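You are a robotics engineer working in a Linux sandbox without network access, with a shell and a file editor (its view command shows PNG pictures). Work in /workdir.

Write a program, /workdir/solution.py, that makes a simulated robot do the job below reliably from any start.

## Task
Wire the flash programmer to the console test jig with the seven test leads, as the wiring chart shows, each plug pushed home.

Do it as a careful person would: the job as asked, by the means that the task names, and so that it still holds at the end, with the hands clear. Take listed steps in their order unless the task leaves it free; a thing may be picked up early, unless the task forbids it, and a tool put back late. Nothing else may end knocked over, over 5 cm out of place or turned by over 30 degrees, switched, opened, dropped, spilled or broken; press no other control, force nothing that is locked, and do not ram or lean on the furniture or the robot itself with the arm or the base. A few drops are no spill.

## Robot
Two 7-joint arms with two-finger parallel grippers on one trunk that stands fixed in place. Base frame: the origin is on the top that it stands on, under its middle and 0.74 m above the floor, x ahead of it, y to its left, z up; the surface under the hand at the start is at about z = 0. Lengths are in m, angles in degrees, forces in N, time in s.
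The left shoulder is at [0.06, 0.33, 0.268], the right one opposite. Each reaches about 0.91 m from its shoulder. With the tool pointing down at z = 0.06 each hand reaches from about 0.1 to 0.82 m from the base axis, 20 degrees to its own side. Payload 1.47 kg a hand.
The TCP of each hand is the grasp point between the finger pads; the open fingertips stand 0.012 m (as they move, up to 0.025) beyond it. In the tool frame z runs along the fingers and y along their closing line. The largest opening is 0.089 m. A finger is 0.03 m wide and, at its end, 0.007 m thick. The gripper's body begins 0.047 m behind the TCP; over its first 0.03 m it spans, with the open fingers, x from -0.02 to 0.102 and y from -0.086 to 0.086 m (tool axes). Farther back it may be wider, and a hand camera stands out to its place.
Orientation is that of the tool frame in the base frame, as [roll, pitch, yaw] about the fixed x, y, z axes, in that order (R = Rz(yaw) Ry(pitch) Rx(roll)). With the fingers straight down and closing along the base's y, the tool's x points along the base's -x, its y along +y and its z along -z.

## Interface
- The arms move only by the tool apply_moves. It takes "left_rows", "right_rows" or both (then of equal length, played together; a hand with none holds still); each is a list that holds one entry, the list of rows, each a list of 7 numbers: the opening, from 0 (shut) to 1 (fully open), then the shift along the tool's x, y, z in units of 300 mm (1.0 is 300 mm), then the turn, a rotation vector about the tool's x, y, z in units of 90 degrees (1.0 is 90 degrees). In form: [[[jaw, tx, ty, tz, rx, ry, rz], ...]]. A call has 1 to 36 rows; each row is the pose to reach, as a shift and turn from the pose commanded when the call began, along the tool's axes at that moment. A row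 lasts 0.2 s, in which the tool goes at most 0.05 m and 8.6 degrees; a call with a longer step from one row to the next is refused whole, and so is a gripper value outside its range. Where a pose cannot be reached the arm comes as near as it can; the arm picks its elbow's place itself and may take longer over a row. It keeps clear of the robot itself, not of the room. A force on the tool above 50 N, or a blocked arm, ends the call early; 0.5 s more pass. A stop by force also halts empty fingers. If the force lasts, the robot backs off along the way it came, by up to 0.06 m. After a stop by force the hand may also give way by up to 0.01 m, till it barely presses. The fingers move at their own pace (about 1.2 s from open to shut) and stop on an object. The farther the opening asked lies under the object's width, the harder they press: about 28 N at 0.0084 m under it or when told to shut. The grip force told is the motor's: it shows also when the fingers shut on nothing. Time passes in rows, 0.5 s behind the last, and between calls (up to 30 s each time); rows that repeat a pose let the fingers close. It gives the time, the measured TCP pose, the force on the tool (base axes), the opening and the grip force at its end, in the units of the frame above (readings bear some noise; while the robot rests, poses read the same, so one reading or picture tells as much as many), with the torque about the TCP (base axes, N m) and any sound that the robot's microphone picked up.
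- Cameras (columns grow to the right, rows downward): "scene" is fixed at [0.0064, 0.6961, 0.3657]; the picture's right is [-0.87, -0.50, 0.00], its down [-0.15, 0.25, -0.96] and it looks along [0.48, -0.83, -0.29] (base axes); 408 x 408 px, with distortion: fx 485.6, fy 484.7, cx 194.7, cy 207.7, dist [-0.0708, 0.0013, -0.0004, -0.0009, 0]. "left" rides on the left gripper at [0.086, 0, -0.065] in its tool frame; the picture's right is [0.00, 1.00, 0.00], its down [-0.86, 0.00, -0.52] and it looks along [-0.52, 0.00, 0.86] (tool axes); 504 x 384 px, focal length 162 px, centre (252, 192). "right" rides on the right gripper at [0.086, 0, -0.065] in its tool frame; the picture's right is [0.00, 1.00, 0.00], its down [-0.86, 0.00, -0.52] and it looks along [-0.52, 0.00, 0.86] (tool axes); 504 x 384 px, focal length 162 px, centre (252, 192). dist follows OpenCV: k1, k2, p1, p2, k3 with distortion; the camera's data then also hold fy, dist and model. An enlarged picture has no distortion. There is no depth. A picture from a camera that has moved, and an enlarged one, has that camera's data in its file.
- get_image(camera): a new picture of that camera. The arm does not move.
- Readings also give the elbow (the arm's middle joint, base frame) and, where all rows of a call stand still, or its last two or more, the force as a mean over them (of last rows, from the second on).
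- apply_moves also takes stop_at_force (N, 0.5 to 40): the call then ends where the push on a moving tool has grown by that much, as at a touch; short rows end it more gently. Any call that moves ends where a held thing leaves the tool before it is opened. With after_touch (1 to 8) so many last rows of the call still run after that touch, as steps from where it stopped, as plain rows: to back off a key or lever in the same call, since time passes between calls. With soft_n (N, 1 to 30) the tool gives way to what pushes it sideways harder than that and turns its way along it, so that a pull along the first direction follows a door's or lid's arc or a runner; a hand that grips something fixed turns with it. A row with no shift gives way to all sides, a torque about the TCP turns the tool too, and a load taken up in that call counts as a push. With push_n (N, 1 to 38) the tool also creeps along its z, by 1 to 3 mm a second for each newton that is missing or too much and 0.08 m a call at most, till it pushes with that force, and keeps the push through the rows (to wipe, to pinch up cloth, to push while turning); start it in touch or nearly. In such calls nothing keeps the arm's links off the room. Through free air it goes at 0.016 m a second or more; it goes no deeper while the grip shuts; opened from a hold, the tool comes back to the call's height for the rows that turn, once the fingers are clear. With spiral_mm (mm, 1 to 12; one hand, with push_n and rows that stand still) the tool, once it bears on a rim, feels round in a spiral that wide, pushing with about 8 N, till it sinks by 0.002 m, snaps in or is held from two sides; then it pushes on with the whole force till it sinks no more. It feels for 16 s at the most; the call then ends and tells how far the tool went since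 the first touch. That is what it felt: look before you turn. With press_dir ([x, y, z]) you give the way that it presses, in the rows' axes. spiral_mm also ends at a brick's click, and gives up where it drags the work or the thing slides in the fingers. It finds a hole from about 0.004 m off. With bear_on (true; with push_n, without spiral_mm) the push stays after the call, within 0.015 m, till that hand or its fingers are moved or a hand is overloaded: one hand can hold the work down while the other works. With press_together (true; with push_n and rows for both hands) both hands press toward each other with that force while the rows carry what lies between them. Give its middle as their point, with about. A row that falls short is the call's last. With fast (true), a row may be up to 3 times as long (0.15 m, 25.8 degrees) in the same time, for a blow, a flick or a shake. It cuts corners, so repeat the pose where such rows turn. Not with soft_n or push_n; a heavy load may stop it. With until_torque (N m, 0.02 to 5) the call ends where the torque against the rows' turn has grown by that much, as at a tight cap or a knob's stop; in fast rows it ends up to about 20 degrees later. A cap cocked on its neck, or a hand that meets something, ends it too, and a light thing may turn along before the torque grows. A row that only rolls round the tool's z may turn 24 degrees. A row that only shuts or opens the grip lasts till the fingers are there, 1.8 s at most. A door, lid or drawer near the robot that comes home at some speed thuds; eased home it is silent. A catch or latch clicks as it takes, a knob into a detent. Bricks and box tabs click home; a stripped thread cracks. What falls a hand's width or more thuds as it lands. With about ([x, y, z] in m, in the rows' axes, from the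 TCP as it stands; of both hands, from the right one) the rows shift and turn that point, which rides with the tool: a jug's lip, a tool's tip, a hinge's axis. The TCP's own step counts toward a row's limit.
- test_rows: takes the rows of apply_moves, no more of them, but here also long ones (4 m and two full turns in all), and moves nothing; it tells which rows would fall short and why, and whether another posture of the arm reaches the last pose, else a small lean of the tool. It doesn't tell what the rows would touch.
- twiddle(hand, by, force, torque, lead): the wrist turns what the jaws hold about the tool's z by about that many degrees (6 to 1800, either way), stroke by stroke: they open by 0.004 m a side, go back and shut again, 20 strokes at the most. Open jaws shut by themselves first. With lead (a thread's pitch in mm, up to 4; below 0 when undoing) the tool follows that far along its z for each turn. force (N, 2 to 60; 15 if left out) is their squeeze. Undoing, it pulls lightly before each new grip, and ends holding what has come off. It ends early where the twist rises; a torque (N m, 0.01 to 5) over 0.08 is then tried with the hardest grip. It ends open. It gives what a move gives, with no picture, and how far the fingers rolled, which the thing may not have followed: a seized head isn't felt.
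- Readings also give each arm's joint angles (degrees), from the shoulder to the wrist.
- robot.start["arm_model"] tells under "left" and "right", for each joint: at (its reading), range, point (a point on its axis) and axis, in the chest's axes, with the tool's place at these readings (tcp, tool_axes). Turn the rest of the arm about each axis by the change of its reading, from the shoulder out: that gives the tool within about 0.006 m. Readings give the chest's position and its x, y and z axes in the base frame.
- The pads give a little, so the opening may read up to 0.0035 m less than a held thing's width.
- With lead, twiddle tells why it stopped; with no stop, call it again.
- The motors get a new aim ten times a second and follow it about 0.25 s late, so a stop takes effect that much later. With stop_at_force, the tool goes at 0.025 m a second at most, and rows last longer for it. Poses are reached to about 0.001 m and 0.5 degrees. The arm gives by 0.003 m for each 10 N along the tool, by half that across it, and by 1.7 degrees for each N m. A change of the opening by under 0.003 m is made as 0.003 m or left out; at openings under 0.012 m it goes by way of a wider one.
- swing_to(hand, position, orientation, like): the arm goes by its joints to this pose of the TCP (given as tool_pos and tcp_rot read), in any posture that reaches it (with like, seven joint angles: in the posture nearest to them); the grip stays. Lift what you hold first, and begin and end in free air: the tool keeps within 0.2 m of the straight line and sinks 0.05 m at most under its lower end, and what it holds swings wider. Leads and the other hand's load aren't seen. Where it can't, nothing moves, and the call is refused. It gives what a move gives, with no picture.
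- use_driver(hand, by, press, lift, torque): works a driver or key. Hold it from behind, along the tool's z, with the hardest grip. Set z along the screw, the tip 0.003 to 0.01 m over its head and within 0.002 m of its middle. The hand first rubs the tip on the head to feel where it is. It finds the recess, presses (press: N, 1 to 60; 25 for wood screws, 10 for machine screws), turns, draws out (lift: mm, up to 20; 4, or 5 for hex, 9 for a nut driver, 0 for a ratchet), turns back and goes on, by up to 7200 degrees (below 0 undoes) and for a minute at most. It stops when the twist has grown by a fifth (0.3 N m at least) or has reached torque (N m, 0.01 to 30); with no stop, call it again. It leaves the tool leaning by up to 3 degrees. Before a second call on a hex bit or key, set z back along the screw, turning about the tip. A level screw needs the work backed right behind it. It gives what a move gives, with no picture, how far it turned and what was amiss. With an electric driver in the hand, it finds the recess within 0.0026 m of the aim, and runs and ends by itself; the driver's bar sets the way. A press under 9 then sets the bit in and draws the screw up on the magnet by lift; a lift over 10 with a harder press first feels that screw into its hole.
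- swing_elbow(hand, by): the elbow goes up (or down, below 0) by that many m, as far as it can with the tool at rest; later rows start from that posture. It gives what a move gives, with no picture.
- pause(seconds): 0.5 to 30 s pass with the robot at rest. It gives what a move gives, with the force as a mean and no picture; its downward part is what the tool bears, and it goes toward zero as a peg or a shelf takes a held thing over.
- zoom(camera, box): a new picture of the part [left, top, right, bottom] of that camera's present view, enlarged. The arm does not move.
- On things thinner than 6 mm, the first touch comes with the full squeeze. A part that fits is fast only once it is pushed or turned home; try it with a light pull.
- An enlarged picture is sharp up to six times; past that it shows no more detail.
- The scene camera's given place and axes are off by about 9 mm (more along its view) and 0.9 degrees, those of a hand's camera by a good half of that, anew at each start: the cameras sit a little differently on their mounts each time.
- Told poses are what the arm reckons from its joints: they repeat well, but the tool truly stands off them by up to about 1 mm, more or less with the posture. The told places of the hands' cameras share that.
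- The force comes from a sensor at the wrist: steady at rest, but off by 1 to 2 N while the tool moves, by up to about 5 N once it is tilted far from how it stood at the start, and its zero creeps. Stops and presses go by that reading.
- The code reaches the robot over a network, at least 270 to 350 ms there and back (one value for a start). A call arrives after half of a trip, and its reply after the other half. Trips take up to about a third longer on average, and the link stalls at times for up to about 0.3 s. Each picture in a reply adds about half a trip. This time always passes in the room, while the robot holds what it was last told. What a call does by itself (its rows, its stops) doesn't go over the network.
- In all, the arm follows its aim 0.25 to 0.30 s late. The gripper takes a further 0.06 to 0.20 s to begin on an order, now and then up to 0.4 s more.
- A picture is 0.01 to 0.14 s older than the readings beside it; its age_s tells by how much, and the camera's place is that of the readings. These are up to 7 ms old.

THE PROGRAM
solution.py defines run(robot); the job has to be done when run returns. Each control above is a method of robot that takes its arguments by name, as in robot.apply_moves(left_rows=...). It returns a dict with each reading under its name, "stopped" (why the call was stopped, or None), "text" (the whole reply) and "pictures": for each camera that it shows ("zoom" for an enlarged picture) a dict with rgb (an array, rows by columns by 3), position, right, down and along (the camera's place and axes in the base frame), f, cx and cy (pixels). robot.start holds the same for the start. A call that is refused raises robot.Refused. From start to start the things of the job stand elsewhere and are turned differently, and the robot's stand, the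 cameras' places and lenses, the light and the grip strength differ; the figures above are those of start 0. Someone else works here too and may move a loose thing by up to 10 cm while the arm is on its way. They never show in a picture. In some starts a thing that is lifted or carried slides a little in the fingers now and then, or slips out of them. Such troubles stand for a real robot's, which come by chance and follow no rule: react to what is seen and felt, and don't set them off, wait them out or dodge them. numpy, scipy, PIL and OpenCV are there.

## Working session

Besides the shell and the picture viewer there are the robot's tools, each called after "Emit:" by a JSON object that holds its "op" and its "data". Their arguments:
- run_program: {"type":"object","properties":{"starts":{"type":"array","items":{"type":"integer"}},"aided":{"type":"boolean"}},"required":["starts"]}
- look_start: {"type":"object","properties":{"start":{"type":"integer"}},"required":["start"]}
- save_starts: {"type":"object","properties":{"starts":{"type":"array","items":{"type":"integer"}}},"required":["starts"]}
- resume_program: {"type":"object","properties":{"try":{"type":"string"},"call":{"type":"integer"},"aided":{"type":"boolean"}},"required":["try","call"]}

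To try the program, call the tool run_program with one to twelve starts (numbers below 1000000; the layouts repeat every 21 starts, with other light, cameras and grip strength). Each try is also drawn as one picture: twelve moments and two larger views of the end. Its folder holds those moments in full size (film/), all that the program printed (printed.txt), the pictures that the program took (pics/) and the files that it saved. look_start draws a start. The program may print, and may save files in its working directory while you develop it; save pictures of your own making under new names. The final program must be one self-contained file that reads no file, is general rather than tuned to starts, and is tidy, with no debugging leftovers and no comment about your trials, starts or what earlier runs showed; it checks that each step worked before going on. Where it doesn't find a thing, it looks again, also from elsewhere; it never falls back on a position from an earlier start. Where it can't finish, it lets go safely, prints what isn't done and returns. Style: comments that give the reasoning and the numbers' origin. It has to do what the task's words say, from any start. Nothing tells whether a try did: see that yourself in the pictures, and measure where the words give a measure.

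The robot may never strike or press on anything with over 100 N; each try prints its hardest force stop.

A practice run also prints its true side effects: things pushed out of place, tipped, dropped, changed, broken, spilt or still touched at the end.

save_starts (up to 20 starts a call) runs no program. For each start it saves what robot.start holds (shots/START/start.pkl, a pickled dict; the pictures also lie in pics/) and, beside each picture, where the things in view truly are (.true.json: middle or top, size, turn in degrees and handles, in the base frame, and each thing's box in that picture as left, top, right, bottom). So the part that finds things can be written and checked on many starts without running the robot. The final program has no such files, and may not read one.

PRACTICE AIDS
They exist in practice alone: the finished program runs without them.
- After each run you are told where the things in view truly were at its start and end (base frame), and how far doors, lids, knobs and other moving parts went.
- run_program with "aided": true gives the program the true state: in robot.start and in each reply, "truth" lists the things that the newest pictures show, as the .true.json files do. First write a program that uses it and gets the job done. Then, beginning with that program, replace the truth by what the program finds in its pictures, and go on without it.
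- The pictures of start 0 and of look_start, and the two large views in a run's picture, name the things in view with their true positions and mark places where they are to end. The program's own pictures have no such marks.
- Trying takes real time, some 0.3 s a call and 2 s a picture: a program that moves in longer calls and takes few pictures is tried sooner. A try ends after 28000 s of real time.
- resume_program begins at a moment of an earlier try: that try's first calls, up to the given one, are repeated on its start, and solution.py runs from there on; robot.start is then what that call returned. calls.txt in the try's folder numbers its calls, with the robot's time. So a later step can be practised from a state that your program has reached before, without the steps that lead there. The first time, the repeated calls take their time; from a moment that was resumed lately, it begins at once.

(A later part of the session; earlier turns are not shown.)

```bash
cd /workdir && sed -n 517,600p parts/60_job.py; cat parts/50_bench.py; cat dev/rec.py
```

```text
    def inspect(self, arm):
        """Check the plugs of this hand's box: aslant for sockets that are empty, from above for plugs that stand out."""
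        box = self.boxes[arm.hand]
        box.follow(arm.look(SURVEY_VIEW))
        arm.travel(Leg(at_height(box.pose, 0.135) + 0.07 * box.inward, tool_down(0), 0.0, rest=1))
        top = arm.look(TOP_VIEW)
        box.follow(top)
        arm.travel(Leg(at_height(box.pose, 0.11), rest=1))
        front = arm.look(FACE_VIEW)
        arm.park()
        box.refine(front)
        empty = [index for index, _, _ in box.sight_rings(front, 0.004)]
        for colour in COLOURS:
            plug, index = (colour, arm.hand), self.wiring[colour][arm.hand]
            fit, gap = box.standing_out(top, index)
            shown = fit > 0.22      # a plug scores 0.3 and more, an empty place 0.1
            note('inspect', plug, plug in self.home, index in empty, fit, gap)
            if plug not in self.home or shown and index not in empty and gap < (0.003 if plug in self.firmed else 0.001):
                continue
            print(f"The {colour} plug does not look home in the {box.name}.")
            self.home.remove(plug)
            if shown or index not in empty:     # where the two pictures disagree, the fingers will tell
                self.ajar[plug] = gap * shown
                self.firmed.add(plug)
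            self.troubles[colour] += 1

    def missing(self):
        return [(colour, hand) for colour in COLOURS for hand in HANDS if (colour, hand) not in self.home]

    def advance(self):
        """Do one step, from parked hands; False once there is nothing more that can be done."""
        if not self.missing() or "pop" in self.sounds:
            for arm in self.arms.values():
                self.inspect(arm)
            self.sounds.clear()
        step = self.missing() and self.next_step()
        if step:
            method, arm, place, *details, colour = step
            note('STEP', method.__name__, arm.hand, place, [*details, colour])
            try:
                method(arm, place, *details, colour)
            except (Trouble, self.robot.Refused) as trouble:
                print(f"Trying again: {trouble}")
                self.failures.append(place)
                self.troubles[colour] += 1
                self.recover(arm, colour, place)
        return bool(step)

    def work(self):
        self.prepare()
        for _ in range(MOST_STEPS):
            try:
                self.park()
                if not self.advance():
                    return
            except (Trouble, self.robot.Refused) as trouble:
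                print(f"Beginning anew: {trouble}")


def run(robot):
    job = Job(robot)
    for part in (job.work, job.park):
        try:
            part()
        except (Trouble, robot.Refused) as trouble:
            print(f"Stopped: {trouble}")
    missing = ", ".join(f"{colour} in the {BOX_NAMES[hand]}" for colour, hand in job.missing())
    print(f"Not done: {missing}" if missing else "All fourteen plugs are home.")

# ---------------------------------------------------------------- leads

# The spread between a lead's brightest and darkest channel, as a part of the bench's brightness.
CHROMAS = {"red": 0.7, "orange": 0.8, "yellow": 0.85, "green": 0.36, "blue": 0.5}
LINK = 0.006                # spacing of the points of a traced lead
LEAD_LINKS = round((CABLE_LENGTH - 2 * CONE_END) / LINK)
MAP_STEP = 0.001
# Corners of a plug's body and of the cone behind it; the body's edges are rounded off a little.
PLUG_PARTS = [np.array([[x, y * half, z * half] for x, half in ends for y in (-1, 1) for z in (-1, 1)])
              for ends in ([(BODY_HALF_LENGTH, 0.0052), (-BODY_HALF_LENGTH, 0.0052)],
                           [(-BODY_HALF_LENGTH, 0.004), (CONE_END, 0.0024)])]


def bare_bench(rgb, visible, close):
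    """The colour of the bench under a top view, and where things much bulkier than a plug lie on it.

    Leads are thin, so the median of a window is the bare bench there, with its light and shade.
    """
    filled = np.where(visible[..., None], rgb, np.median(rgb[visible][::7], axis=0).astype(np.uint8))
    if close:       # the hand's own shadow would pass for a bulky thing
        return cv2.medianBlur(rgb, 41).astype(np.float32) + 1, np.zeros_like(visible)
    coarse = cv2.resize(cv2.medianBlur(filled[::4, ::4].copy(), 33), rgb.shape[1::-1])
    ratio = (filled + np.float32(1)) / (coarse + np.float32(1))
    _, saturation, value = cv2.split(cv2.cvtColor(ratio, cv2.COLOR_RGB2HSV))
    unlike = ((saturation > 0.2) | (value < 0.6) | (value > 1.2)).astype(np.uint8)
    unlike = cv2.morphologyEx(unlike, cv2.MORPH_CLOSE, np.ones((3, 3)))
    cores, _ = ndimage.label(ndimage.uniform_filter(unlike.astype(np.float32), 35) > 0.8)
    bulky = (cores > 0) & (np.bincount(cores.ravel())[cores] > 100)
    bulky = ndimage.maximum_filter(bulky, 39)
    filled[bulky] = coarse[bulky]
    return cv2.medianBlur(filled, 45).astype(np.float32) + 1, bulky


def colour_shares(rgb, bench):
    """How much of each pixel each lead's colour fills, from 0 to 1.

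    Dividing by the bench's colour takes out the light, soft shadows and the camera's colour cast.
    """
    ratio = (rgb + np.float32(1)) / bench
    hue, saturation, value = cv2.split(cv2.cvtColor(ratio, cv2.COLOR_RGB2HSV))
    tint = np.clip((saturation - 0.1) / 0.12, 0, 1)
    nearest = nearest_hue(hue)
    shares = {colour: (nearest == index) * (np.abs(wrap(hue - known)) < 25) * tint * saturation * value / CHROMAS[colour]
              for index, (colour, known) in enumerate(HUES.items())}
    plain = np.clip((0.2 - saturation * value) / 0.1, 0, 1)
    shares["black"] = plain * (0.85 - value) / 0.45
    # White is 1.4 times as bright as the bench, unless the camera saturates first.
    shares["white"] = plain * (ratio.min(2) - 1.04) / np.clip(250 / bench.max(2) - 1.04, 0.15, 0.36)
    return {colour: np.clip(share, 0, 1).astype(np.float32) for colour, share in shares.items()}


def looks_like(colour, rgb, bench):
    """Whether pixels of a held plug go with a lead's colour.  Between the fingers white is down to 0.35, black to 0.18."""
    pixels = rgb.reshape(-1, 3)
    lit = np.median(pixels[pixels.max(1) >= np.median(pixels.max(1))], axis=0)
    hue, saturation, value = cv2.cvtColor((lit / bench).astype(np.float32)[None, None], cv2.COLOR_RGB2HSV)[0, 0]
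    note('colour', hue, saturation, value)
    if colour in HUES:
        return saturation > 0.22 and colour in (COLOURS[nearest_hue(hue - 4)], COLOURS[nearest_hue(hue + 4)])
    return saturation < 0.6 and (value > 0.2 if colour == "white" else value < 0.33)


def patch(position, yaw, back, front, half_width, step=0.002):
    """Points of a rectangle that lies along yaw, for one pose or many; the points are the last axis but one."""
    along, across = (grid.reshape(-1, 1) for grid in np.meshgrid(np.arange(back, front + 1e-6, step), span(half_width, step)))
    return position[..., None, :] + along * heading(yaw)[..., None, :] + across * heading(yaw + 90)[..., None, :]


@dataclass
class End:
    """A loose end of a lead.  path runs from its plug's middle along the lead; yaw is where the pin points."""
    colour: str
    path: np.ndarray
    yaw: float
    seen: bool

    @property
    def position(self):
        return self.path[0]


class Bench:
    """A part of the bench as seen from above, laid out from pictures: rows run along x, columns along y.

    Of two views the nearer counts.  A third one goes before them, so that cables which hang in the air show unbroken.
    """

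    def __init__(self, views, boxes, middle, half_depth, half_width):
        self.views, self.boxes = views, boxes
        self.points = lattice(at_height(middle, PLUG_HALF_WIDTH), heading(90), heading(0),
                              span(half_width, MAP_STEP), span(half_depth, MAP_STEP))
        self.shares = {colour: np.zeros(self.points.shape[:2], np.float32) for colour in COLOURS}
        self.bulky = np.zeros(self.points.shape[:2], bool)
        nearest = np.full(self.points.shape[:2], np.inf)
        self.source = np.zeros(self.points.shape[:2], np.uint8)
        for number, view in enumerate(views):
            rgb, visible = view.sample(self.points), self.open_to(view)
            bench, bulky = bare_bench(rgb, visible, close=view.position[2] < 0.2)
            distance = np.where(visible, apart(self.points, view.position) * (number < 2), np.inf)
            for colour, share in colour_shares(rgb, bench).items():
                self.shares[colour] = np.where(distance < nearest, share * ~bulky, self.shares[colour])
            self.bulky = np.where(distance < nearest, bulky, self.bulky)
            self.source[distance < nearest] = number
            nearest = np.minimum(nearest, distance)

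    def open_to(self, view):
        """Where the picture shows the bench itself, not a box, what stands behind the boxes, or the robot."""
        clear = view.shows(self.points) & ~view.behind_fingers(self.points)
        for foot, radius in ROBOT_FEET:
            clear &= apart(self.points, foot) > radius
        for box in self.boxes.values():
            clear &= self.points[..., 0] < box.pose[0] + BOX_DEPTH
            clear &= box.distance(self.points - 0.02 * box.inward) > 0.018      # the deep shade at its ends
            for height in (0, BOX_TOP):
                clear &= box.distance(self.points + (view.position - self.points) * height / view.position[2]) > 0.002
        return clear

    def at(self, image, points):
        """An image of the map's size, read at points."""
        cells = (points - self.points[0, 0]) / MAP_STEP
        return ndimage.map_coordinates(image, [cells[..., 0], cells[..., 1]], order=1)

    def plugs(self, colour):
        """(score, middle, yaw) of what looks like a loose plug of this colour, the best first."""
        share = self.shares[colour]
        thick = ndimage.uniform_filter(share, 9)
        near = ndimage.maximum_filter(share, 5)
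        yaws = np.arange(0.0, 360, 6)[:, None]
        found = []
        for cell in np.argwhere((thick > 0.45) & (ndimage.gaussian_filter(share, 4) ==
                                                  ndimage.maximum_filter(ndimage.gaussian_filter(share, 4), 15))):
            middles = patch(self.points[tuple(cell)], yaws[:, 0], -0.010, 0.010, 0.002)

            def mean(image, back, front, half_width, aside=0.0):
                return self.at(image, patch(middles + aside * heading(yaws + 90), yaws, back, front, half_width)).mean(-1)

            # A body with bare flanks and front, a cone behind it and then the cable.
            scores = (mean(share, -0.011, 0.011, 0.004) - mean(share, 0.015, 0.021, 0.006) / 2
                      - mean(share, -0.012, 0.012, 0, 0.010) / 2 - mean(share, -0.012, 0.012, 0, -0.010) / 2
                      + (mean(share, -0.020, -0.014, 0.002) + mean(near, -0.045, -0.027, 0) - 2) / 4)
            best = np.unravel_index(scores.argmax(), scores.shape)
            found.append((scores[best], middles[best], yaws[best[0], 0]))
        kept = []
        for entry in sorted(found, key=lambda entry: -entry[0]):
            if entry[0] > 0.25 and all(apart(entry[1], other[1]) > 0.011 for other in kept):
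                kept.append(entry)
        return kept

    def trace(self, colour, start, yaw):
        """Follow a cable from the middle of its plug: the points, and how clearly it shows at each.

        A beam search keeps many ways open, so it bridges the stretches that other leads hide.
        """
        ridge = np.clip(2 * (self.shares[colour] - ndimage.uniform_filter(self.shares[colour], 15)), 0, 1)
        ridge = ndimage.gaussian_filter(ridge, 0.7)
        turns = np.array([0.0, -6, 6, -15, 15, -28, 28])
        paths = (start - np.arange(4)[:, None] * LINK * heading(yaw))[None]
        ways, totals = np.array([yaw + 180.0]), np.zeros(1)
        while paths.shape[1] <= LEAD_LINKS:
            new_ways = ways[:, None] + turns
            steps = LINK * heading(new_ways)
            ends = paths[:, -1:] + steps
            fresh = apart(ends[:, :1], paths[:, :-2:2]).min(1, keepdims=True) > 1.3 * LINK     # going back gains nothing
            new_totals = (totals[:, None] + fresh * (self.at(ridge, ends) + self.at(ridge, ends - steps / 2))
                          - (turns / 30) ** 2).ravel()
            order = np.argsort(-new_totals)
            states = np.round(np.column_stack([ends.reshape(-1, 3)[:, :2] / 0.002, new_ways.ravel() / 12]))[order]
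            chosen = order[np.sort(np.unique(states @ [1e6, 1e3, 1], return_index=True)[1])[:120]]
            paths = np.concatenate([paths[chosen // len(turns)], ends.reshape(-1, 1, 3)[chosen]], axis=1)
            ways, totals = new_ways.ravel()[chosen], new_totals[chosen]
        return paths[0], self.at(self.shares[colour], paths[0])

    def as_mapped(self, point):
        """Where a point above the bench appears in this map."""
        view = self.views[self.at(self.source, point[None])[0]]
        return view.on_level(view.project(point), PLUG_HALF_WIDTH)

    def loose_ends(self, colour, plugged):
        """The loose ends of a lead; plugged lists (middle, yaw) of those of its plugs that sit in a socket."""
        plugged = [(self.as_mapped(middle), yaw) for middle, yaw in plugged]
        plugs = [plug for plug in self.plugs(colour) if all(apart(plug[1], middle) > 0.02 for middle, _ in plugged)][:7]
        rated = []
        for score, middle, yaw in plugs:
            path, strength = self.trace(colour, middle, yaw)
            shown = np.mean(strength[4:40] > 0.25)
            # A true plug has a cable that leads away from it, best of all to the other plug.
            meets = any(apart(path[-1], other[-2]) < 0.05 < apart(middle, other[-2]) for other in plugs + plugged)
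            note('   cand', colour, score, middle, yaw, shown, meets)
            if shown > 0.4 and apart(path[:40][strength[:40] > 0.25], middle).max() > 0.09:
                rated.append((score + shown / 2 + meets / 2, End(colour, path, yaw, True)))
        ends = [end for _, end in sorted(rated, key=lambda entry: -entry[0])][:2 - len(plugged)]
        if len(ends) + len(plugged) == 1:
            # A hidden plug is traced from the other one; past the last that shows, the cable runs straight on.
            path, _ = self.trace(colour, *(plugged[0] if plugged else (ends[0].position, ends[0].yaw)))
            ends.append(End(colour, path[::-1], bearing(path[-1] - path[-3]), False))
        return ends

    def fit_plug(self, colour, middle, yaw):
        """Refine a plug's middle and yaw by laying its outline, as this camera sees it, over its colour."""
        view, share, fine = self.views[0], self.shares[colour], 4
        window = lattice(view.on_level(view.project(middle), PLUG_HALF_WIDTH), heading(90), heading(0),
                         span(0.036, MAP_STEP / fine), span(0.036, MAP_STEP / fine))
        gain = self.at(share, window) - 0.4

        def loss(change):
            mask = np.zeros(gain.shape, np.uint8)
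            axes = Rotation.from_euler("z", yaw + 3 * change[2], degrees=True)
            for part in PLUG_PARTS:
                seen = view.on_level(view.project(middle + at_height(change, 0) / 1000 + axes.apply(part)), PLUG_HALF_WIDTH)
                corners = np.round((seen - window[0, 0])[:, 1::-1] / MAP_STEP * fine * 16).astype(np.int32)
                cv2.fillConvexPoly(mask, cv2.convexHull(corners), 255, cv2.LINE_AA, 4)
            return -np.sum(mask * gain)

        simplex = np.vstack([np.zeros(3), 2 * np.eye(3)])
        change = minimize(loss, np.zeros(3), method="Nelder-Mead", options={"initial_simplex": simplex, "maxfev": 150}).x
        return middle + at_height(change, 0) / 1000, yaw + 3 * change[2]

    def fit_cable(self, colour, point, yaw):
        """The nearest straight stretch of cable as long as a finger is wide: strength, middle and yaw."""
        yaws = yaw + span(30, 3)[:, None]
        middles = point + span(0.012, 0.0005)[:, None] * heading(yaw + 90)
        scores = self.at(ndimage.gaussian_filter(self.shares[colour], 1), patch(middles, yaws, -0.015, 0.015, 0)).mean(-1)
        turn, shift = np.unravel_index(scores.argmax(), scores.shape)
        return scores.max(), middles[shift], yaws[turn, 0]

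    def hemmed_in(self, colour, middle, yaw):
        """Whether another lead crosses over a plug, and whether something thicker than a cable lies where the fingers go."""
        taken = self.clearance(colour, np.array([middle + PIN_TIP * heading(yaw), middle - 0.045 * heading(yaw)])) == 0
        thick = ndimage.minimum_filter(taken, 7)
        crossed = self.at(taken.astype(np.float32), patch(middle, yaw, -0.022, 0.008, 0.001, 0.001)).max() > 0.9
        # In the hand's shadow a white lead shows only as a break in the plug's own colour.
        own = self.at(ndimage.maximum_filter(self.shares[colour], 2), patch(middle, yaw, -0.019, 0.008, 0, 0.001))
        return (crossed or colour != "white" and own.min() < 0.1,
                self.at(thick.astype(np.float32), patch(middle, yaw, -0.026, 0.012, 0.022)).max() > 0)

    def clearance(self, colour, own):
        """A map of the distance to the nearest other thing; near the points own, that colour does not count."""
        mine = np.zeros(self.points.shape[:2], np.uint8)
        cells = np.round((own - self.points[0, 0])[:, 1::-1] / MAP_STEP).astype(np.int32)
        cv2.polylines(mine, [cells], False, 1, 22)
        taken = self.bulky.copy()
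        for other, share in self.shares.items():
            blobs, _ = ndimage.label(share > 0.4, np.ones((3, 3)))
            if other in HUES:
                taken |= (blobs > 0) & ~((other == colour) & (mine > 0))
            else:
                # Shadows and glints keep close to the lead; another lead also shows farther off.
                reach = np.bincount(blobs[mine == 0], minlength=blobs.max() + 1)
                taken |= (blobs > 0) & (reach[blobs] > 25) & ~((other == colour) & (mine > 0))
        return ndimage.distance_transform_edt(~taken) * MAP_STEP



# ---- development recorder (not part of the final program)
import time as _time, builtins as _b
_log = open('log.txt', 'w')
np.set_printoptions(precision=4, suppress=True, linewidth=200)
def note(*a):
    _log.write(' '.join(('%.4f' % x if isinstance(x, (float, np.floating)) else str(x)) for x in a) + '\n'); _log.flush()
def print(*a):
    note('PRINT', *a)
    if str(a[0]).startswith(('Not', 'All')): _b.print(a[0][:60])
class _Rec:
    def __init__(s, r): s._r = r; s.start = r.start; s.Refused = r.Refused; s.n = 0; s.pics = 0; s.t0 = _time.time(); s.cpu = _time.process_time()
    def __getattr__(s, name):
        f = getattr(s._r, name)
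        def g(**kw):
            c = _time.process_time() - s.cpu
            try: r = f(**kw)
            except s._r.Refused as e:
                note('  REFUSED', name, str(e)[:300]); raise
            s.n += 1; s.cpu = _time.process_time()
            if name in ('zoom', 'get_image'):
                note(f'  #{s.n} pic {s.pics} {kw["camera"]} {kw.get("box")} cpu {c:.1f}'); s.pics += 1
            elif 'time' in r:
                h = kw.get('hand') or ('left' if 'left_rows' in kw else 'right')
                ex = [l for l in r['text'].split('\n') if not l.startswith(('left_', 'right_', 'chest', 'time', 'left joints', 'right joints', 'stops so'))]
                note(f'  #{s.n} {name[:5]} {h[0]} t={r["time"]} real={_time.time()-s.t0:.0f} cpu {c:.1f}', r[h+'_tool_pos'], r[h+'_tcp_rot'], 'F', r.get(h+'_mean force', r[h+'_wrist_force']), 'w', r[h+'_grip_width'], 'el', r[h+'_elbow'][1], 'j', [round(x) for x in r[h+'_joint angles'][4:]], [e[:110] for e in ex] or '')
            return r
        return g
_run = run
def run(robot):
    try: _run(_Rec(robot))
    except BaseException:
        import traceback; note(traceback.format_exc()); raise
_dumps = []
def dump(job):
    import pickle
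    if not _dumps:
        pickle.dump(({h: a.mount for h, a in job.arms.items()}, {h: (b.pose, b.labels, b.top) for h, b in job.boxes.items()}), open('cal.pkl', 'wb'))
    _dumps.append(dict(pic=job.robot.pics - 2, n=len(job.bench.views), troubles=dict(job.troubles), poses={h: b.pose.copy() for h, b in job.boxes.items()}, home=set(job.home), failures=list(job.failures), wiring=job.wiring))
    pickle.dump(_dumps, open('surveys.pkl', 'wb'))
    note('SURVEY', len(_dumps) - 1, 'h', len(job.home))
```

```bash
cd /workdir && cat parts/30_box.py; cat lg.py lgs.sh; cat dev/mv.py; cat dev/sv.py; cat dev/h.py
```

```text
# ---------------------------------------------------------------- boxes

# Brightness of a socket against the distance from its middle (mm): a bright ring on the
# dark programmer, a black one on the cream jig, each round a dark hole.
RING_RADII = [0, 2.0, 2.2, 3.6, 3.8, 6.9, 7.1]
RING_SHADES = {"programmer": [0, 0, 0.5, 0.5, 1, 1, 0.15], "jig": [0.1, 0.1, 0.6, 0.6, 0, 0, 1]}
FACE_STEP = 0.00025         # pixel size of a rectified front face
TOP_STEP = 0.001            # and of a rectified top
# A socket's marks, each as far behind and over its mouth: its ring, and its name on the face and on the top.
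RING, FACE_NAME, TOP_NAME = (0.0, 0.0), (0.0, 0.0148), (0.010, BOX_TOP - SOCKET_Z)


def ring_template(name, step, half=0.0085):
    offsets = span(half, step) * 1000
    shades = np.interp(np.hypot(*np.meshgrid(offsets, offsets)), RING_RADII, RING_SHADES[name])
    return cv2.GaussianBlur(shades.astype(np.float32), (0, 0), 1.5)


class Box:
    """The programmer or the jig.  pose is x, y of its middle socket and the yaw in which plugs go in."""

    def __init__(self, name, pose):
        self.name, self.pose = name, np.array(pose, float)
        self.labels, self.top = {}, None

    @property
    def yaw(self):
        return self.pose[2]

    @property
    def inward(self):
        return heading(self.yaw)

    @property
    def rightward(self):
        return heading(self.yaw - 90)

    def socket(self, index):
        """The mouth of a socket, counted from the left."""
        return at_height(self.pose, SOCKET_Z) + (index - SOCKETS // 2) * SOCKET_PITCH * self.rightward

    def distance(self, points):
        """From points to the box, as seen from above."""
        offsets = points - at_height(self.pose, 0) - self.inward * BOX_DEPTH / 2
        return np.hypot(np.maximum(np.abs(offsets @ self.inward) - BOX_DEPTH / 2, 0),
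                        np.maximum(np.abs(offsets @ self.rightward) - BOX_HALF_LENGTH, 0))

    def spot(self, index, mark):
        """Where a mark of a socket is."""
        return self.socket(index) + mark[0] * self.inward + mark[1] * UP

    def around(self, index, mark, half_width, half_height):
        """A lattice on the face or the top, round a mark."""
        down = -self.inward if mark == TOP_NAME else -UP
        return lattice(self.spot(index, mark), self.rightward, down, span(half_width, FACE_STEP), span(half_height, FACE_STEP))

    def top_strip(self, margin=0.0):
        """The front of the top, which repeats the sockets' names in large letters."""
        return lattice(self.spot(SOCKETS // 2, TOP_NAME), self.rightward, -self.inward,
                       span(0.106 + margin, TOP_STEP), span(0.010 + margin, TOP_STEP))

    def memorise(self, views):
        """Keep the looks of the lettering.  Plugs never hide it, so the box can be found again by it."""
        def merged(points):
            patches = [np.where(view.shows(points), view.grey(points), np.nan) for view in views
                       if view.shows(points).mean() > 0.7]
            # Leaning to the brighter pictures drops the black fingers, which hide a part in some.
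            ranked = np.sort(np.nan_to_num([patch / np.nanmedian(patch) for patch in patches]), axis=0)
            return ranked[-2].astype(np.float32)

        self.labels = {mark: [merged(self.around(index, mark, 0.013, half_height)) for index in range(SOCKETS)]
                       for mark, half_height in ((FACE_NAME, 0.006), (TOP_NAME, 0.007))}
        self.top = merged(self.top_strip())

    def sight(self, view, templates, mark, reach=0.012):
        """(socket, mark, pixel) for each socket whose template is in plain view."""
        sightings = []
        for index, template in enumerate(templates):
            half_height, half_width = (np.array(template.shape) - 1) / 2 * FACE_STEP + reach
            points = self.around(index, mark, half_width, half_height)
            score, offset = best_match(view.grey(points), template)
            point = self.spot(index, mark) + offset @ (points[[0, 1], [1, 0]] - points[0, 0])
            if score > 0.8:
                sightings.append((index, mark, view.project(point)))
        return sightings

    def sight_rings(self, view, reach=0.012):
        return self.sight(view, [ring_template(self.name, FACE_STEP)] * SOCKETS, RING, reach)

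    def misses(self, view, sightings):
        """How far, in pixels, the sightings lie from where this pose puts them."""
        return np.array([view.project(self.spot(index, mark)) - pixel for index, mark, pixel in sightings])

    def follow(self, view):
        """Find the box again in a view from above; it may have been moved by a hand's width."""
        def lettering(image):
            return cv2.GaussianBlur(image, (0, 0), 1) - cv2.GaussianBlur(image, (0, 0), 4)

        def search(turn, reach):
            trial = Box(self.name, self.pose + [0, 0, turn])
            points = trial.top_strip(reach)
            # What is hidden is replaced by a faint chequer, which matches nothing.
            chequer = np.indices(points.shape[:2], np.float32).sum(0) % 2
            image = np.where(view.shows(points) & ~view.behind_fingers(points), lettering(view.grey(points)), chequer)
            score, (right, down) = best_match(image, lettering(self.top)[3:-3])
            trial.pose[:2] += (right * trial.rightward - down * trial.inward)[:2] * TOP_STEP
            return score, trial.pose

        score, pose = max((search(turn, 0.012) for turn in span(3, 0.5)), key=lambda entry: entry[0])
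        note('follow', self.name, score, pose - self.pose)
        if score < 0.58:        # in its place the lettering scores 0.65 and more
            far_score, far_pose = max((search(turn, 0.13) for turn in span(36, 1.5)), key=lambda entry: entry[0])
            note('MOVED?', self.name, far_score, far_pose - self.pose)
            pose = far_pose if far_score > max(0.55, score + 0.1) else self.pose
        self.pose = pose

    def standing_out(self, view, index):
        """From straight above: how well a plug's outline fits in front of a socket, and how far it is from home.

        Only sharp edges count, so neither the plug's colour nor the soft shadows under it matter.
        """
        def edges(image):
            slopes = np.gradient(np.atleast_3d(cv2.GaussianBlur(image.astype(np.float32), (0, 0), 1.2)), axis=(0, 1))
            return np.tanh(np.dstack([np.linalg.norm(slope, axis=2) for slope in slopes]) / 8) ** 2

        out, across = np.arange(0.008, 0.052, FACE_STEP), span(0.011, FACE_STEP)
        widening = 1 + 0.09 * abs(index - SOCKETS // 2)         # the outer plugs show a flank as well
        image = edges(view.sample(lattice(self.socket(index), widening * self.rightward, -self.inward, across, out)))
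        # Half widths of body, cone and cable against the distance from the box's face, in mm.
        outline = np.interp(out * 1000, [24, 24.2, 34, 34.2], [5.7, 3.4, 2.1, 1.6])
        score, (_, down) = best_match(image, edges(40 * (np.abs(across) * 1000 < outline[:, None]))[12:-44, 8:-8])
        return score, (down + (44 - 12) / 2) * FACE_STEP

    def refine(self, view, near=None):
        """Fit the pose to the empty sockets and to the sockets' names in a close view, most closely round socket near."""
        # The jig's numbers are narrow; cut to size, more of them show beside and between the fingers.
        sightings = self.sight_rings(view)
        for mark, labels in self.labels.items():
            sightings += self.sight(view, [label[:, 32:-32] if self.name == "jig" else label for label in labels], mark)

        def fitted(weights):    # the last entry holds the yaw where few sockets show
            return least_squares(lambda pose: np.r_[(Box(self.name, pose).misses(view, sightings) * weights).ravel(),
                                                    0.3 * (pose[2] - self.yaw)], self.pose, x_scale=[1e-3, 1e-3, 0.3])

        while len(sightings) >= 2:
            errors = np.linalg.norm(fitted(1).fun[:-1].reshape(-1, 2), axis=1)
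            if errors.max() < 2:
                pose = fitted(1 if near is None else [[1 / np.hypot(1, index - near)] for index, _, _ in sightings]).x
                note('refine', self.name, pose - self.pose, len(errors), errors.max())
                self.pose = pose
                return
            del sightings[errors.argmax()]
        raise Trouble(f"the {self.name} is not where it was")


def find_box(view, name):
    """Find a row of seven sockets anywhere in a picture: the box, and the sightings of its rings.

    The picture is laid on upright planes at several distances, where rings come out round; as
    their height is known, each ring found gives a place on the bench.
    """
    step, rings = 0.0006, []
    template = ring_template(name, step)
    for x in np.arange(0.10, 0.38, 0.015) + view.position[0]:
        plane = lattice(np.array([x, view.position[1], SOCKET_Z]), heading(-90), -UP, span(0.33, step), span(0.02, step))
        scores = cv2.matchTemplate(view.grey(plane), template, cv2.TM_CCOEFF_NORMED)
        for row, column in np.argwhere((scores > 0.55) & (scores == ndimage.maximum_filter(scores, 15))):
            point = plane[row + len(template) // 2, column + len(template) // 2]
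            rings.append((scores[row, column], view.on_level(view.project(point), SOCKET_Z)))
    kept = []
    for score, point in sorted(rings, key=lambda ring: -ring[0]):
        if all(np.linalg.norm(point - other) > 0.006 for _, other in kept):
            kept.append((score, point))
    scores, points = np.array([score for score, _ in kept]), np.array([point for _, point in kept])
    best_score, best = 0.7, None
    for left in points:
        for right in points:
            yaw = wrap(bearing(right - left) + 90)
            # Before the camera is corrected the row's length may be off by a tenth and more.
            if abs(yaw) < 35 and abs(np.linalg.norm(right - left) / (SOCKETS - 1) / SOCKET_PITCH - 1) < 0.15:
                near = np.linalg.norm(np.linspace(left, right, SOCKETS)[:, None] - points, axis=2) < 0.003
                row = (near * scores).max(1)
                if row.min() > 0 and row.mean() > best_score:
                    best_score, best = row.mean(), points[(near * scores).argmax(1)]
    if best is None:
        raise Trouble(f"the {name} was not found")
    box = Box(name, [*best.mean(0)[:2], wrap(bearing(best[-1] - best[0]) + 90)])
    return box, [(index, RING, pixel) for index, pixel in enumerate(view.project(best))]


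def fit_mount(box, mount, shots):
    """Fit the box's pose and the camera's mount to the rings of several (picture, sightings).

    Returns both and the scatter in pixels.  A weak pull towards the told mount, which is good to
    some 5 mm and 0.01 rad, settles what few pictures leave open.
    """
    def misses(values):
        trial = Box(box.name, values[:3])
        parts = [trial.misses(View(picture, values[3:]), sightings).ravel() for picture, sightings in shots]
        return np.concatenate(parts + [values[3:6] / 0.008, values[6:] / 0.012])

    fit = least_squares(misses, np.r_[box.pose, mount], loss="soft_l1", x_scale=[1e-3, 1e-3, 0.3] + [2e-3] * 6)
    return fit.x[:3], fit.x[3:], np.percentile(np.abs(fit.fun[:-6]), 85)


import sys,re,glob
def f(s): return [float(x) for x in re.findall(r'-?\d+\.?\d*(?:e-?\d+)?',s.replace('float64','').replace('float32',''))]
for run in sys.argv[1:]:
  for d in sorted(glob.glob(f'/workdir/runs/{run}*/log.txt'),key=lambda d:int(d.split('start')[1].split('/')[0].split('_')[0])):
    out=[];t=0;pend=[];real=0;call=0
    for l in open(d):
        l=l.rstrip()
        m=re.search(r'#(\d+) .* t=([\d.]+) real=(\d+)',l)
        if m:
            call=int(m[1]);t=float(m[2]);real=m[3]
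            for w in ('leant','blocked','pop','thud','left the tool','leaves','slid'):
                if w in l: out.append(f'<{w}#{call}>')
            continue
        if l.startswith('SURVEY'): pend.append('S'+l.split()[1])
        elif l.startswith('NOGRASP'): pend.append('ng:'+l.split()[1][:3]+''.join(w[:3] for w in l.split(']')[1].split()))
        elif l.startswith('UNSEEN'): pend.append('uns:'+l.split()[1][:3])
        elif l in('seen','unseen'): pend.append(l) if l=='unseen' else 0
        elif l.startswith('STEP'):
            w=l.split(); col=re.findall(r"'(\w+)'\]$",l)[0]; n=f(l)
            pend=list(dict.fromkeys(pend))
            s=f'\n{t:.0f}s#{call} {" ".join(pend)} {w[1].upper()[:4]} {w[2][0]} {col} {n[0]:.3f},{n[1]:.3f}'
            if w[1]=='connect': s+=f' y{n[6]:.0f}'+(f' r{n[7]:.0f}' if n[7] else '')+(' BOLD' if 'bold=True' in l else '')
            if w[1]=='draw': s+=f' ->{n[4]:.2f},{n[5]:.2f}'
            out.append(s); pend=[]
        elif l.startswith('entry'): n=f(l); out.append(f'e{n[2]*1000:.0f}')
        elif l.startswith('push'):
            n=f(l); out.append(('SNAP' if 'snap' in l else 'p')+(f'({n[0]:.0f})' if n[0] else '')+('T' if ' T' in l else '')+('' if 'snap' in l else f'{n[2]*1000:.0f}'))
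        elif l.startswith('put down'): n=f(l); out.append(f'put{n[0]:.2f},{n[1]:.2f}')
        elif l.startswith('PRINT'): out.append('!!'+l[6:].replace('Trying again: ','').replace('the ','')[:90])
        elif l.startswith('inspect'): w=l.split(); out.append(f'i:{w[1][2:5]}{w[3][0]}{w[4][0]} {float(w[5]):.2f} {float(w[6])*1000:.1f}')
        elif l.startswith(('MOVED','  REFUSED','Trace')) or 'Error' in l: out.append('\n'+l[:200])
    print('==',d.split('/')[3],f't={t:.0f} real={real}',' '.join(out),' '.join(dict.fromkeys(pend)))
#!/bin/sh
# only the steps that did not go plainly
python /workdir/lg.py "$@" | python -c "
import sys,re
for l in sys.stdin:
    l=l.rstrip()
    m=re.match(r'\d+s#\d+ S\d+ CONN (\w) (\w+) \S+ y\d+( r-?\d+)?( sh)? e\d+( pT?\d+)? SNAPT?$',l)
    if m: print(' +'+m[1]+m[2][:3],end='')
    else: print('\n'+re.sub(r' i:\w+TF 0\.[3-9]\d -?0\.\d','',l),end='')
print()"
from dev.h import *
for d in sorted(glob.glob(f'runs/{sys.argv[1]}*')):
    r=d[5:]; D=L(r,'surveys'); s=''
    for k in range(1,len(D)):
        for h in HANDS:
            c=D[k]['poses'][h]-D[k-1]['poses'][h]
            if np.hypot(*c[:2])>0.004 or abs(c[2])>2: s+=f' S{k}{h[0]}({c[0]*1000:.0f},{c[1]*1000:.0f},{c[2]:.0f})'
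    print(r[9:],s)
from dev.h import *
run=sys.argv[1]; ims=[]
for k in map(int,sys.argv[2:]):
    j=mkjob(run,k)
    ends=[e for lead in j.loose_leads() for e,h in lead]
    im=drawbench(j.bench,ends,raw=True)[30:480,40:900]
    im=np.ascontiguousarray(im); cv2.putText(im,str(k),(5,25),0,0.8,(255,0,0),2); ims.append(im)
while len(ims)%2 and len(ims)>1: ims.append(ims[0]*0)
out=ims[0] if len(ims)==1 else np.vstack([np.hstack(ims[i:i+2]) for i in range(0,len(ims),2)])
cv2.imwrite('view/sv.png',out[...,::-1])
import sys,glob,json,pickle,os,re,time
sys.path.insert(0,'/workdir/dev')
from mont import mont,save
import numpy as np, cv2
np.set_printoptions(precision=4,suppress=True,linewidth=200)
def note(*a):
    if os.environ.get('NOTE'): print(*a)
for _f in sorted(glob.glob('/workdir/parts/*.py')): exec(compile(open(_f).read(),_f,'exec'))
def L(run,n): return pickle.load(open(f'/workdir/runs/{run}/{n}.pkl','rb'))
def picfiles(run): return sorted([f for f in glob.glob(f'/workdir/runs/{run}/pics/*.png') if not os.path.basename(f).startswith('000_')],key=lambda f:int(os.path.basename(f).split('_')[0]))
def P(run,k):
    f=picfiles(run)[k]; d=json.load(open(f[:-4]+'.json')); d['rgb']=np.ascontiguousarray(cv2.imread(f)[...,::-1]); return d
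def arr(s): return np.array([float(x) for x in s.replace(',',' ').split()])
def cal(run):
    out={}
    for l in open(f'/workdir/runs/{run}/log.txt'):
        if l.startswith('CAL'):
            a=re.findall(r'\[([^\]]*)\]',l); out[l.split()[1]]=(arr(a[0]),arr(a[1]))
    return out
def loadcal(r):
    M,B=L(r,'cal'); boxes={}
    for h,n in (('left','programmer'),('right','jig')):
        b=Box(n,B[h][0]); b.labels,b.top=B[h][1:]; boxes[h]=b
    return M,boxes
RGB=dict(red=(255,0,0),orange=(255,140,0),yellow=(255,255,0),green=(0,200,0),blue=(0,80,255),black=(0,0,0),white=(255,255,255))
def drawbench(b,ends,raw=False,flip=True):
    im=np.full(b.points.shape,128.)
    for c in COLOURS: im+=b.shares[c][...,None]*(np.array(RGB[c])-128)
    im=np.clip(im,0,255).astype(np.uint8)
    if raw:
        im=b.views[0].sample(b.points)
        if len(b.views)>1: im=np.where(b.points[...,1:2]>0,im,b.views[1].sample(b.points))
        im=np.ascontiguousarray(im)
    px=lambda p: tuple(int(x) for x in np.round((p-b.points[0,0])[1::-1]/MAP_STEP))
    for e in ends:
        for p in e.path[:45:2]: cv2.circle(im,px(p),1,(255,0,255),-1)
        cv2.circle(im,px(e.position),14,(255,0,255) if e.seen else (0,255,255),1); cv2.line(im,px(e.position),px(e.position+0.035*heading(e.yaw)),(0,255,255),1)
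    return np.ascontiguousarray(im[::-1,::-1]) if flip else im
def dump(job): pass
WIRING={'black': {'left': 0, 'right': 2}, 'red': {'left': 1, 'right': 0}, 'orange': {'left': 2, 'right': 4}, 'yellow': {'left': 3, 'right': 1}, 'green': {'left': 4, 'right': 6}, 'blue': {'left': 5, 'right': 3}, 'white': {'left': 6, 'right': 5}}
class Fake:
    start=pickle.load(open('/workdir/shots/0/start.pkl','rb'))
    class Refused(Exception): pass
def mkjob(r,k=0):
    j=Job(Fake); M,j.boxes=loadcal(r); j.wiring=WIRING
    for h in HANDS: j.arms[h].mount=M[h]
    D=L(r,'surveys'); d=D[k]; j.home=d['home']; j.failures=d['failures']; j.troubles.update(d.get('troubles',{}))
    for h in HANDS: j.boxes[h].pose=d['poses'][h]
    k0=k
    while D[k0].get('n',2)==3: k0-=1
    pic=D[k0]['pic']; views=[View(P(r,pic),M['left']),View(P(r,pic+1),M['right'])]
    for h,v in zip(HANDS,views): j.arms[h].bench_colour=np.median(v.rgb,axis=(0,1))
    if k0!=k: views.append(View(P(r,d['pic']+1),M['left' if sum(p[1] for p in d['poses'].values())>0 else 'right']))
    j.map_bench(views)
    return j
def pics_of(run,box):
    return [(int(l.split()[2]),l.split()[3]) for l in open(f'/workdir/runs/{run}/log.txt') if ' pic ' in l and str(list(box)) in l]
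```

```bash
cd /workdir && ./lgs.sh 019; python -m dev.mv 019
```

```text
== 019_start117 t=1359 real=3196
36s#26 S0 ng:red DRAW r red 0.332,-0.121 ->0.32,-0.22
62s#35 S1 ng:ora CONN l blue 0.405,0.226 y90 e7 SNAP
121s#55 S2 ng:ora DRAW r orange 0.380,-0.047 ->0.37,0.00 !!right hand met something on its way down
139s#62 S3 ng:ora DRAW r orange 0.394,-0.116 ->0.25,0.01 +lora
221s#91 S5 ng:oracro DRAW r orange 0.328,-0.107 ->0.35,-0.05 +rora
298s#120 S7 CONN r blue 0.344,-0.165 y294 e3 e5 p9 p10 SNAP(-6)
358s#145 S8 ng:blacro CONN l black 0.326,0.044 y60 !!another lead hangs over black plug
370s#151 S9 ng:blacro ng:blafai DRAW r black 0.321,-0.334 ->0.35,-0.22 !!right fingers shut to 0.4 mm
390s#159 S10 ng:blacro ng:blafai DRAW r black 0.323,-0.350 ->0.34,-0.23 !!right hand met something on its way down
406s#166 S11 ng:blacro ng:blafai DRAW r black 0.321,-0.315 ->0.35,-0.21 !!right fingers shut to 0.0 mm
425s#174 S12 ng:redcro CONN l red 0.196,0.056 y114 e6 SNAP +rred +lwhi +rwhi +ryel +lyel +rgre +lgre +rbla
964s#363 S21 ng:blacovcro DRAW r black 0.270,-0.197 ->0.30,-0.24
987s#372 S22 ng:blacovcro DRAW r black 0.272,-0.145 ->0.24,-0.17 !!lead in right hand did not come along
1009s#381 S23 ng:blacov DRAW r black 0.267,-0.160 ->0.30,-0.19
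1031s#390 S24 ng:blacovcro DRAW r black 0.279,-0.189 ->0.28,-0.23
1053s#399 S25 ng:blacovcro DRAW r black 0.320,-0.287 ->0.34,-0.33 !!lead in right hand did not come along
MOVED? jig 0.7089 [-0.0061 -0.0219 10.5   ]
1072s#408 S26 CONN l black 0.294,-0.056 y84 !!another lead hangs over black plug
1085s#414 S27 ng:blafai DRAW r black 0.281,-0.286 ->0.24,-0.30 !!lead in right hand did not come along
1118s#427 S28 ng:blacovrea DRAW r black 0.284,-0.299 ->0.25,-0.32
1151s#440 S29 ng:blacovrea DRAW r black 0.277,-0.312 ->0.32,-0.32
1185s#453 S30 ng:blacovrea DRAW r black 0.301,-0.209 ->0.32,-0.25
1213s#467 S31 uns:bla S32 ng:blacovcrorea DRAW r black 0.318,-0.204 ->0.30,-0.24
1241s#479 S33 uns:bla S34 unseen DRAW r black 0.349,-0.363 ->0.34,-0.25
1274s#491 S35 uns:bla S36 unseen DRAW r black 0.278,-0.269 ->0.32,-0.28
1312s#507 S37 uns:bla S38 ng:blacovrea DRAW r black 0.307,-0.295 ->0.35,-0.30
1339s#519 S39 uns:bla S40 ng:blacovcrorea DRAW r black 0.310,-0.300 ->0.35,-0.30 !!Not done: black in programmer
== 019_start118 t=1254 real=2976
37s#26 S0 CONN r orange 0.359,-0.335 y270 r10 e2 e1 e4 SNAP
96s#50 S1 ng:oracro DRAW l orange 0.358,-0.002 ->0.18,-0.04 +lbla +lblu
230s#100 S4 CONN l orange 0.312,0.013 y30 !!another lead hangs over orange plug
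242s#106 S5 ng:orafai DRAW r orange 0.187,-0.109 ->0.22,-0.15
267s#115 S6 ng:oracovfai DRAW r orange 0.196,-0.081 ->0.17,-0.12 +rblu +lwhi +lora
461s#185 S10 ng:blacov DRAW r black 0.242,-0.028 ->0.23,0.01 !!right fingers shut to 0.0 mm
481s#193 S11 ng:blacov DRAW r black 0.250,-0.171 ->0.23,-0.12 +rwhi
566s#226 S13 ng:blacov CONN r yellow 0.225,-0.313 y270 e6 SNAPT
633s#250 S14 ng:blacov DRAW r black 0.212,-0.049 ->0.19,0.07
659s#259 S15 ng:blacov DRAW l black 0.160,0.134 ->0.19,0.19 !!lead in left hand did not come along
697s#272 S16 ng:yelcro DRAW l yellow 0.208,0.133 ->0.26,0.10
723s#281 S17 CONN r black 0.236,0.005 y300 e6 p9 p10 SNAP(9)
787s#303 S18 CONN l yellow 0.308,0.121 y114 !!another lead hangs over yellow plug
801s#309 S19 ng:yelfai DRAW r yellow 0.222,-0.088 ->0.23,-0.16
826s#318 S20 CONN l yellow 0.306,0.080 y72 !!another lead hangs over yellow plug
839s#324 S21 ng:yelfai DRAW r yellow 0.214,-0.167 ->0.23,-0.21
875s#337 S22 ng:yelcov DRAW r yellow 0.227,-0.206 ->0.21,-0.26 +lred +lyel
1020s#390 S25 ng:grerea CONN l green 0.114,0.089 y90 e6 SNAP
1079s#410 S26 ng:grerea ng:redrea DRAW r red 0.225,-0.037 ->0.30,0.07
1106s#419 S27 CONN r red 0.198,-0.101 y252 e1 e-0 e5 p10 p12 SNAP(9)
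1172s#445 S28 CONN r green 0.192,-0.198 y276 e7 SNAPT !!All fourteen plugs are home.
== 019_start119 t=1024 real=2250
38s#26 S0 ng:ora DRAW r orange 0.324,-0.049 ->0.21,0.07 +lblu +rblu +rora
233s#96 S4 ng:blacro ng:blacov DRAW l black 0.253,0.045 ->0.24,-0.07 +rbla +lbla
373s#146 S7 ng:oracro DRAW l orange 0.264,0.102 ->0.27,0.04 +lora +rwhi +lwhi +ryel +rred +lred +lyel
837s#311 S15 ng:grerea DRAW r green 0.137,-0.146 ->0.21,0.00 +rgre
948s#348 S17 CONN l green 0.123,0.059 y114 r10 e7 SNAP !!All fourteen plugs are home.
== 019_start120 t=1046 real=2407
36s#26 S0 ng:bla DRAW r black 0.335,0.055 ->0.16,0.07 +rblu +lora
171s#75 S3 ng:ora DRAW r orange 0.343,-0.050 ->0.19,0.02 +lblu
255s#104 S5 CONN r orange 0.312,-0.038 y330 !!right hand met something on its way down
270s#111 S6 ng:orafai DRAW l orange 0.190,0.080 ->0.21,0.12
294s#120 S7 CONN r orange 0.329,-0.056 y312 e8 p10 p12 SNAP(9)
350s#142 S8 ng:blacov CONN l black 0.281,0.287 y66 e7 SNAPT
414s#166 S9 ng:blacov DRAW l black 0.184,0.094 ->0.33,0.18 +rgre +rwhi +rbla
631s#244 S13 CONN l red 0.236,0.341 y84
  REFUSED swing_to it found no way there; nothing moved e5 SNAPT +lwhi +ryel +lyel +rred
961s#361 S18 CONN l green 0.144,0.126 y96 e6 SNAPT !!All fourteen plugs are home.
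== 019_start121 t=921 real=2192
38s#26 S0 ng:blu CONN r blue 0.431,-0.243 y270 r10 e7 SNAP +lora
148s#66 S2 ng:blu DRAW l blue 0.412,0.091 ->0.25,0.07 +rbla
232s#95 S4 ng:ora DRAW r orange 0.388,-0.034 ->0.35,0.06 +rora +lblu +lbla +rwhi +lwhi +rred +lyel +ryel +lred +lgre
845s#313 S15 CONN r green 0.215,-0.148 y276 e6 SNAP !!All fourteen plugs are home.
== 019_start122 t=980 real=2224
36s#26 S0 ng:ora DRAW r orange 0.397,-0.014 ->0.24,0.06 +lora +rora +lblu +rblu
271s#115 S5 CONN r black 0.339,-0.135 y276 !!another lead hangs over black plug
284s#121 S6 ng:blafai CONN l black 0.295,0.319 y96 e7 SNAP
338s#141 S7 ng:blafai DRAW l black 0.310,0.121 ->0.35,0.19
366s#150 S8 CONN l white 0.346,0.274 y90 !!another lead hangs over white plug
378s#156 S9 ng:whifai CONN r white 0.304,-0.176 y270 e5 SNAP +lwhi
484s#196 S11 ng:blacov DRAW l black 0.299,0.115 ->0.28,0.21
510s#205 S12 ng:blacov DRAW l black 0.289,0.104 ->0.32,0.13 +rbla +ryel +lred +rred +lyel +lgre
908s#348 S19 CONN r green 0.200,-0.123 y276 e8 SNAP !!All fourteen plugs are home.
== 019_start123 t=1022 real=2393
38s#26 S0 ng:ora DRAW r orange 0.391,-0.081 ->0.28,0.07 !!lead in right hand did not come along +lora +rora +rblu +lblu +ryel +lbla
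398s#156 S7 ng:blacro DRAW r black 0.324,-0.034 ->0.36,-0.01
424s#165 S8 ng:blacro DRAW r black 0.352,-0.105 ->0.37,0.03
451s#174 S9 ng:blacov DRAW r black 0.353,-0.013 ->0.33,0.02 +rbla +rwhi +rgre +lyel +lwhi +rred
837s#312 S16 CONN l green 0.181,0.068 y114 !!lead in left hand did not come along put0.26,0.07 +lgre
933s#345 S18 CONN l red 0.176,0.208 y114 e6 SNAPT !!All fourteen plugs are home.
== 019_start124 t=956 real=2209 +rora +lora +lbla +lyel +rblu
310s#126 S5 ng:blucov DRAW l blue 0.316,0.038 ->0.34,-0.01 !!left fingers shut to 0.0 mm
331s#134 S6 ng:blucov DRAW l blue 0.325,0.005 ->0.33,-0.05 +rbla
412s#164 S8 CONN l blue 0.334,0.182 y72 !!lead in left hand did not come along put0.29,0.23 +lwhi +lblu +rwhi +ryel +rred +lred
797s#301 S15 ng:grerea CONN r green 0.139,-0.153 y264 e5 SNAPT
868s#325 S16 CONN l green 0.201,0.187 y102 e7 SNAPT !!All fourteen plugs are home.
== 019_start125 t=1091 real=2411 +rora +lblu +rblu +lora
250s#106 S4 ng:blacov CONN l black 0.217,0.260 y102 e6 SNAPT
318s#130 S5 ng:blacov DRAW r black 0.262,-0.092 ->0.26,-0.01
343s#139 S6 ng:blacov DRAW r black 0.252,-0.047 ->0.26,0.00
367s#148 S7 ng:blacov DRAW r black 0.229,0.065 ->0.18,0.04 +rbla
444s#177 S9 CONN l red 0.286,0.046 y30 !!another lead hangs over red plug
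456s#183 S10 ng:redfai CONN r red 0.218,-0.348 y270 <blocked#191> e6 SNAPT
529s#207 S11 ng:redfai DRAW l red 0.242,0.018 ->0.20,-0.01 +rwhi +lred +lwhi
730s#281 S15 ng:yelrea CONN r yellow 0.135,-0.151 y264 e7 SNAPT
800s#305 S16 ng:yelrea DRAW l yellow 0.176,0.198 ->0.24,0.16 +lyel
906s#342 S18 ng:grerea DRAW r green 0.148,-0.157 ->0.20,-0.04
  REFUSED swing_to it found no way there; nothing moved +rgre
1016s#380 S20 CONN l green 0.152,0.088 y108 e7 SNAP !!All fourteen plugs are home.
== 019_start129 t=1187 real=2811
38s#26 S0 ng:ora DRAW r orange 0.348,-0.028 ->0.18,0.06 !!right fingers shut to 0.4 mm
58s#34 S1 ng:ora CONN l orange 0.364,0.192 y84 e7 SNAP
111s#54 S2 ng:ora DRAW r orange 0.339,-0.130 ->0.33,0.05 +rora +ryel +lblu
309s#124 S6 CONN r green 0.177,-0.188 y288 e-3 e-3 e-3 e5 SNAPT +rblu +lwhi
525s#202 S9 CONN r white 0.235,-0.219 y288 e-1 e-2 e-2 e6 SNAPT
597s#232 S10 ng:blacov ng:blacro DRAW l black 0.228,0.240 ->0.23,0.20
631s#245 S11 ng:blacov DRAW l black 0.254,0.211 ->0.28,0.18
665s#258 S12 ng:blacov DRAW l black 0.287,0.192 ->0.29,0.15 +lbla
753s#292 S14 uns:bla S15 CONN r black 0.219,-0.016 y264 !!black plug is no longer there
776s#301 S16 uns:bla S17 unseen DRAW l black 0.251,0.085 ->0.29,0.27
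804s#308 S18 CONN r black 0.254,0.041 y270 !!black plug is no longer there
820s#314 S19 ng:blafai DRAW l black 0.258,0.095 ->0.30,0.11 +rbla
901s#343 S21 ng:yelcro DRAW l yellow 0.215,-0.038 ->0.18,-0.06 !!left fingers shut to 0.0 mm +lyel +lred
1033s#391 S24 CONN r red 0.173,-0.190 y258 e0 e-1 e4 SNAPT
1111s#419 S25 CONN l green 0.142,0.109 y156 e7 SNAP !!All fourteen plugs are home.
== 019_start132 t=1525 real=3603
39s#26 S0 ng:ora DRAW r orange 0.333,0.054 ->0.26,0.07 +rora +lbla
171s#75 S3 ng:oracro DRAW l orange 0.252,0.033 ->0.20,-0.05
198s#84 S4 ng:blucovcro CONN l blue 0.308,0.259 y72 e6 SNAP
255s#104 S5 ng:blucovcro DRAW r blue 0.336,-0.025 ->0.16,-0.04 !!right fingers shut to 0.0 mm
275s#112 S6 ng:blacovcro DRAW l black 0.305,0.075 ->0.32,0.27 !!lead in left hand did not come along +rbla
354s#141 S8 CONN l orange 0.305,0.163 y48 !!another lead hangs over orange plug
366s#147 S9 ng:orafai DRAW l orange 0.239,0.077 ->0.22,-0.07 +rblu +lwhi +lora +rwhi
628s#241 S14 CONN r yellow 0.244,-0.112 y288 !!lead in right hand did not come along put0.23,-0.16
MOVED? programmer 0.9341 [-0.0111 -0.0411 12.    ]
MOVED? jig 0.8391 [ -0.0182   0.0137 -12.    ]
668s#254 S15 CONN r yellow 0.231,-0.161 y282 !!another lead hangs over yellow plug +lyel
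754s#284 S17 ng:yelfai DRAW r yellow 0.228,-0.092 ->0.15,0.05 !!right fingers shut to 0.7 mm
775s#292 S18 ng:yelfai DRAW r yellow 0.220,-0.093 ->0.15,0.06 !!lead in right hand did not come along
802s#301 S19 CONN r red 0.195,-0.215 y270 e5 !!left hand fell short of its aim put0.26,-0.17 +rred
934s#344 S21 ng:redcro DRAW l red 0.181,0.184 ->0.18,0.03 +lred
1029s#377 S23 ng:grerea DRAW l green 0.156,0.168 ->0.12,0.07 +lgre
1137s#414 S25 ng:grerea DRAW r green 0.146,-0.140 ->0.17,-0.02 +rgre
1242s#451 S27 CONN r yellow 0.214,-0.065 y330 !!another lead hangs over yellow plug
1253s#457 S28 ng:yelfai DRAW r yellow 0.162,-0.020 ->0.12,0.05
1277s#466 S29 CONN r yellow 0.153,-0.009 y324 e7 SNAP i:whiTF 0.44 1.2 !!The white plug does not look home in programmer.
1349s#500  PUSH l white 0.401,0.023 !!left hand met something on its way down
1380s#511 S30 uns:whi S31 ng:whicrofai DRAW l white 0.294,0.013 ->0.22,0.06 !!lead in left hand did not come along
1409s#523 S32 ng:whifai S33 ng:whicrofai DRAW l white 0.310,0.012 ->0.24,0.03 !!lead in left hand did not come along
1436s#535 S34 uns:whi S35 ng:whicrofai DRAW l white 0.277,0.018 ->0.23,0.07 !!lead in left hand did not come along
1464s#547 S36 uns:whi S37 ng:whicrofai DRAW l white 0.311,0.019 ->0.25,0.02 !!lead in left hand did not come along
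1499s#559 S38 uns:whi S39 ng:whicrofai DRAW l white 0.295,0.027 ->0.23,0.03 !!lead in left hand did not come along !!Not done: white in programmer
== 019_start135 t=1031 real=2402
39s#26 S0 ng:blu DRAW l blue 0.409,0.071 ->0.22,0.01 +rora +lwhi
190s#76 S3 ng:blucov CONN l blue 0.373,0.144 y30 !!another lead hangs over blue plug
201s#82 S4 ng:blucov ng:blufai DRAW r blue 0.235,-0.045 ->0.20,-0.02
225s#91 S5 ng:blucovfai ng:blucov DRAW l blue 0.292,0.098 ->0.28,-0.04 +lora +rblu +lbla
414s#160 S9 ng:blacov DRAW r black 0.311,-0.076 ->0.32,-0.01
440s#169 S10 ng:blacov DRAW r black 0.311,-0.035 ->0.28,-0.01 +rbla
520s#198 S12 CONN l blue 0.338,0.018 y36 e6 p10 p11 SNAP(9) +rwhi +lyel +ryel +lred +rred +rgre
952s#348 S19 CONN l green 0.190,0.139 y108 e7 SNAP !!All fourteen plugs are home.
117  S22r(-4,-3,2) S26r(-6,-22,10)
118  S22r(-7,-6,3)
119 
120 
121 
122 
123 
124 
125 
129 
132  S15l(-11,-41,12) S15r(-18,14,-12)
135 
```

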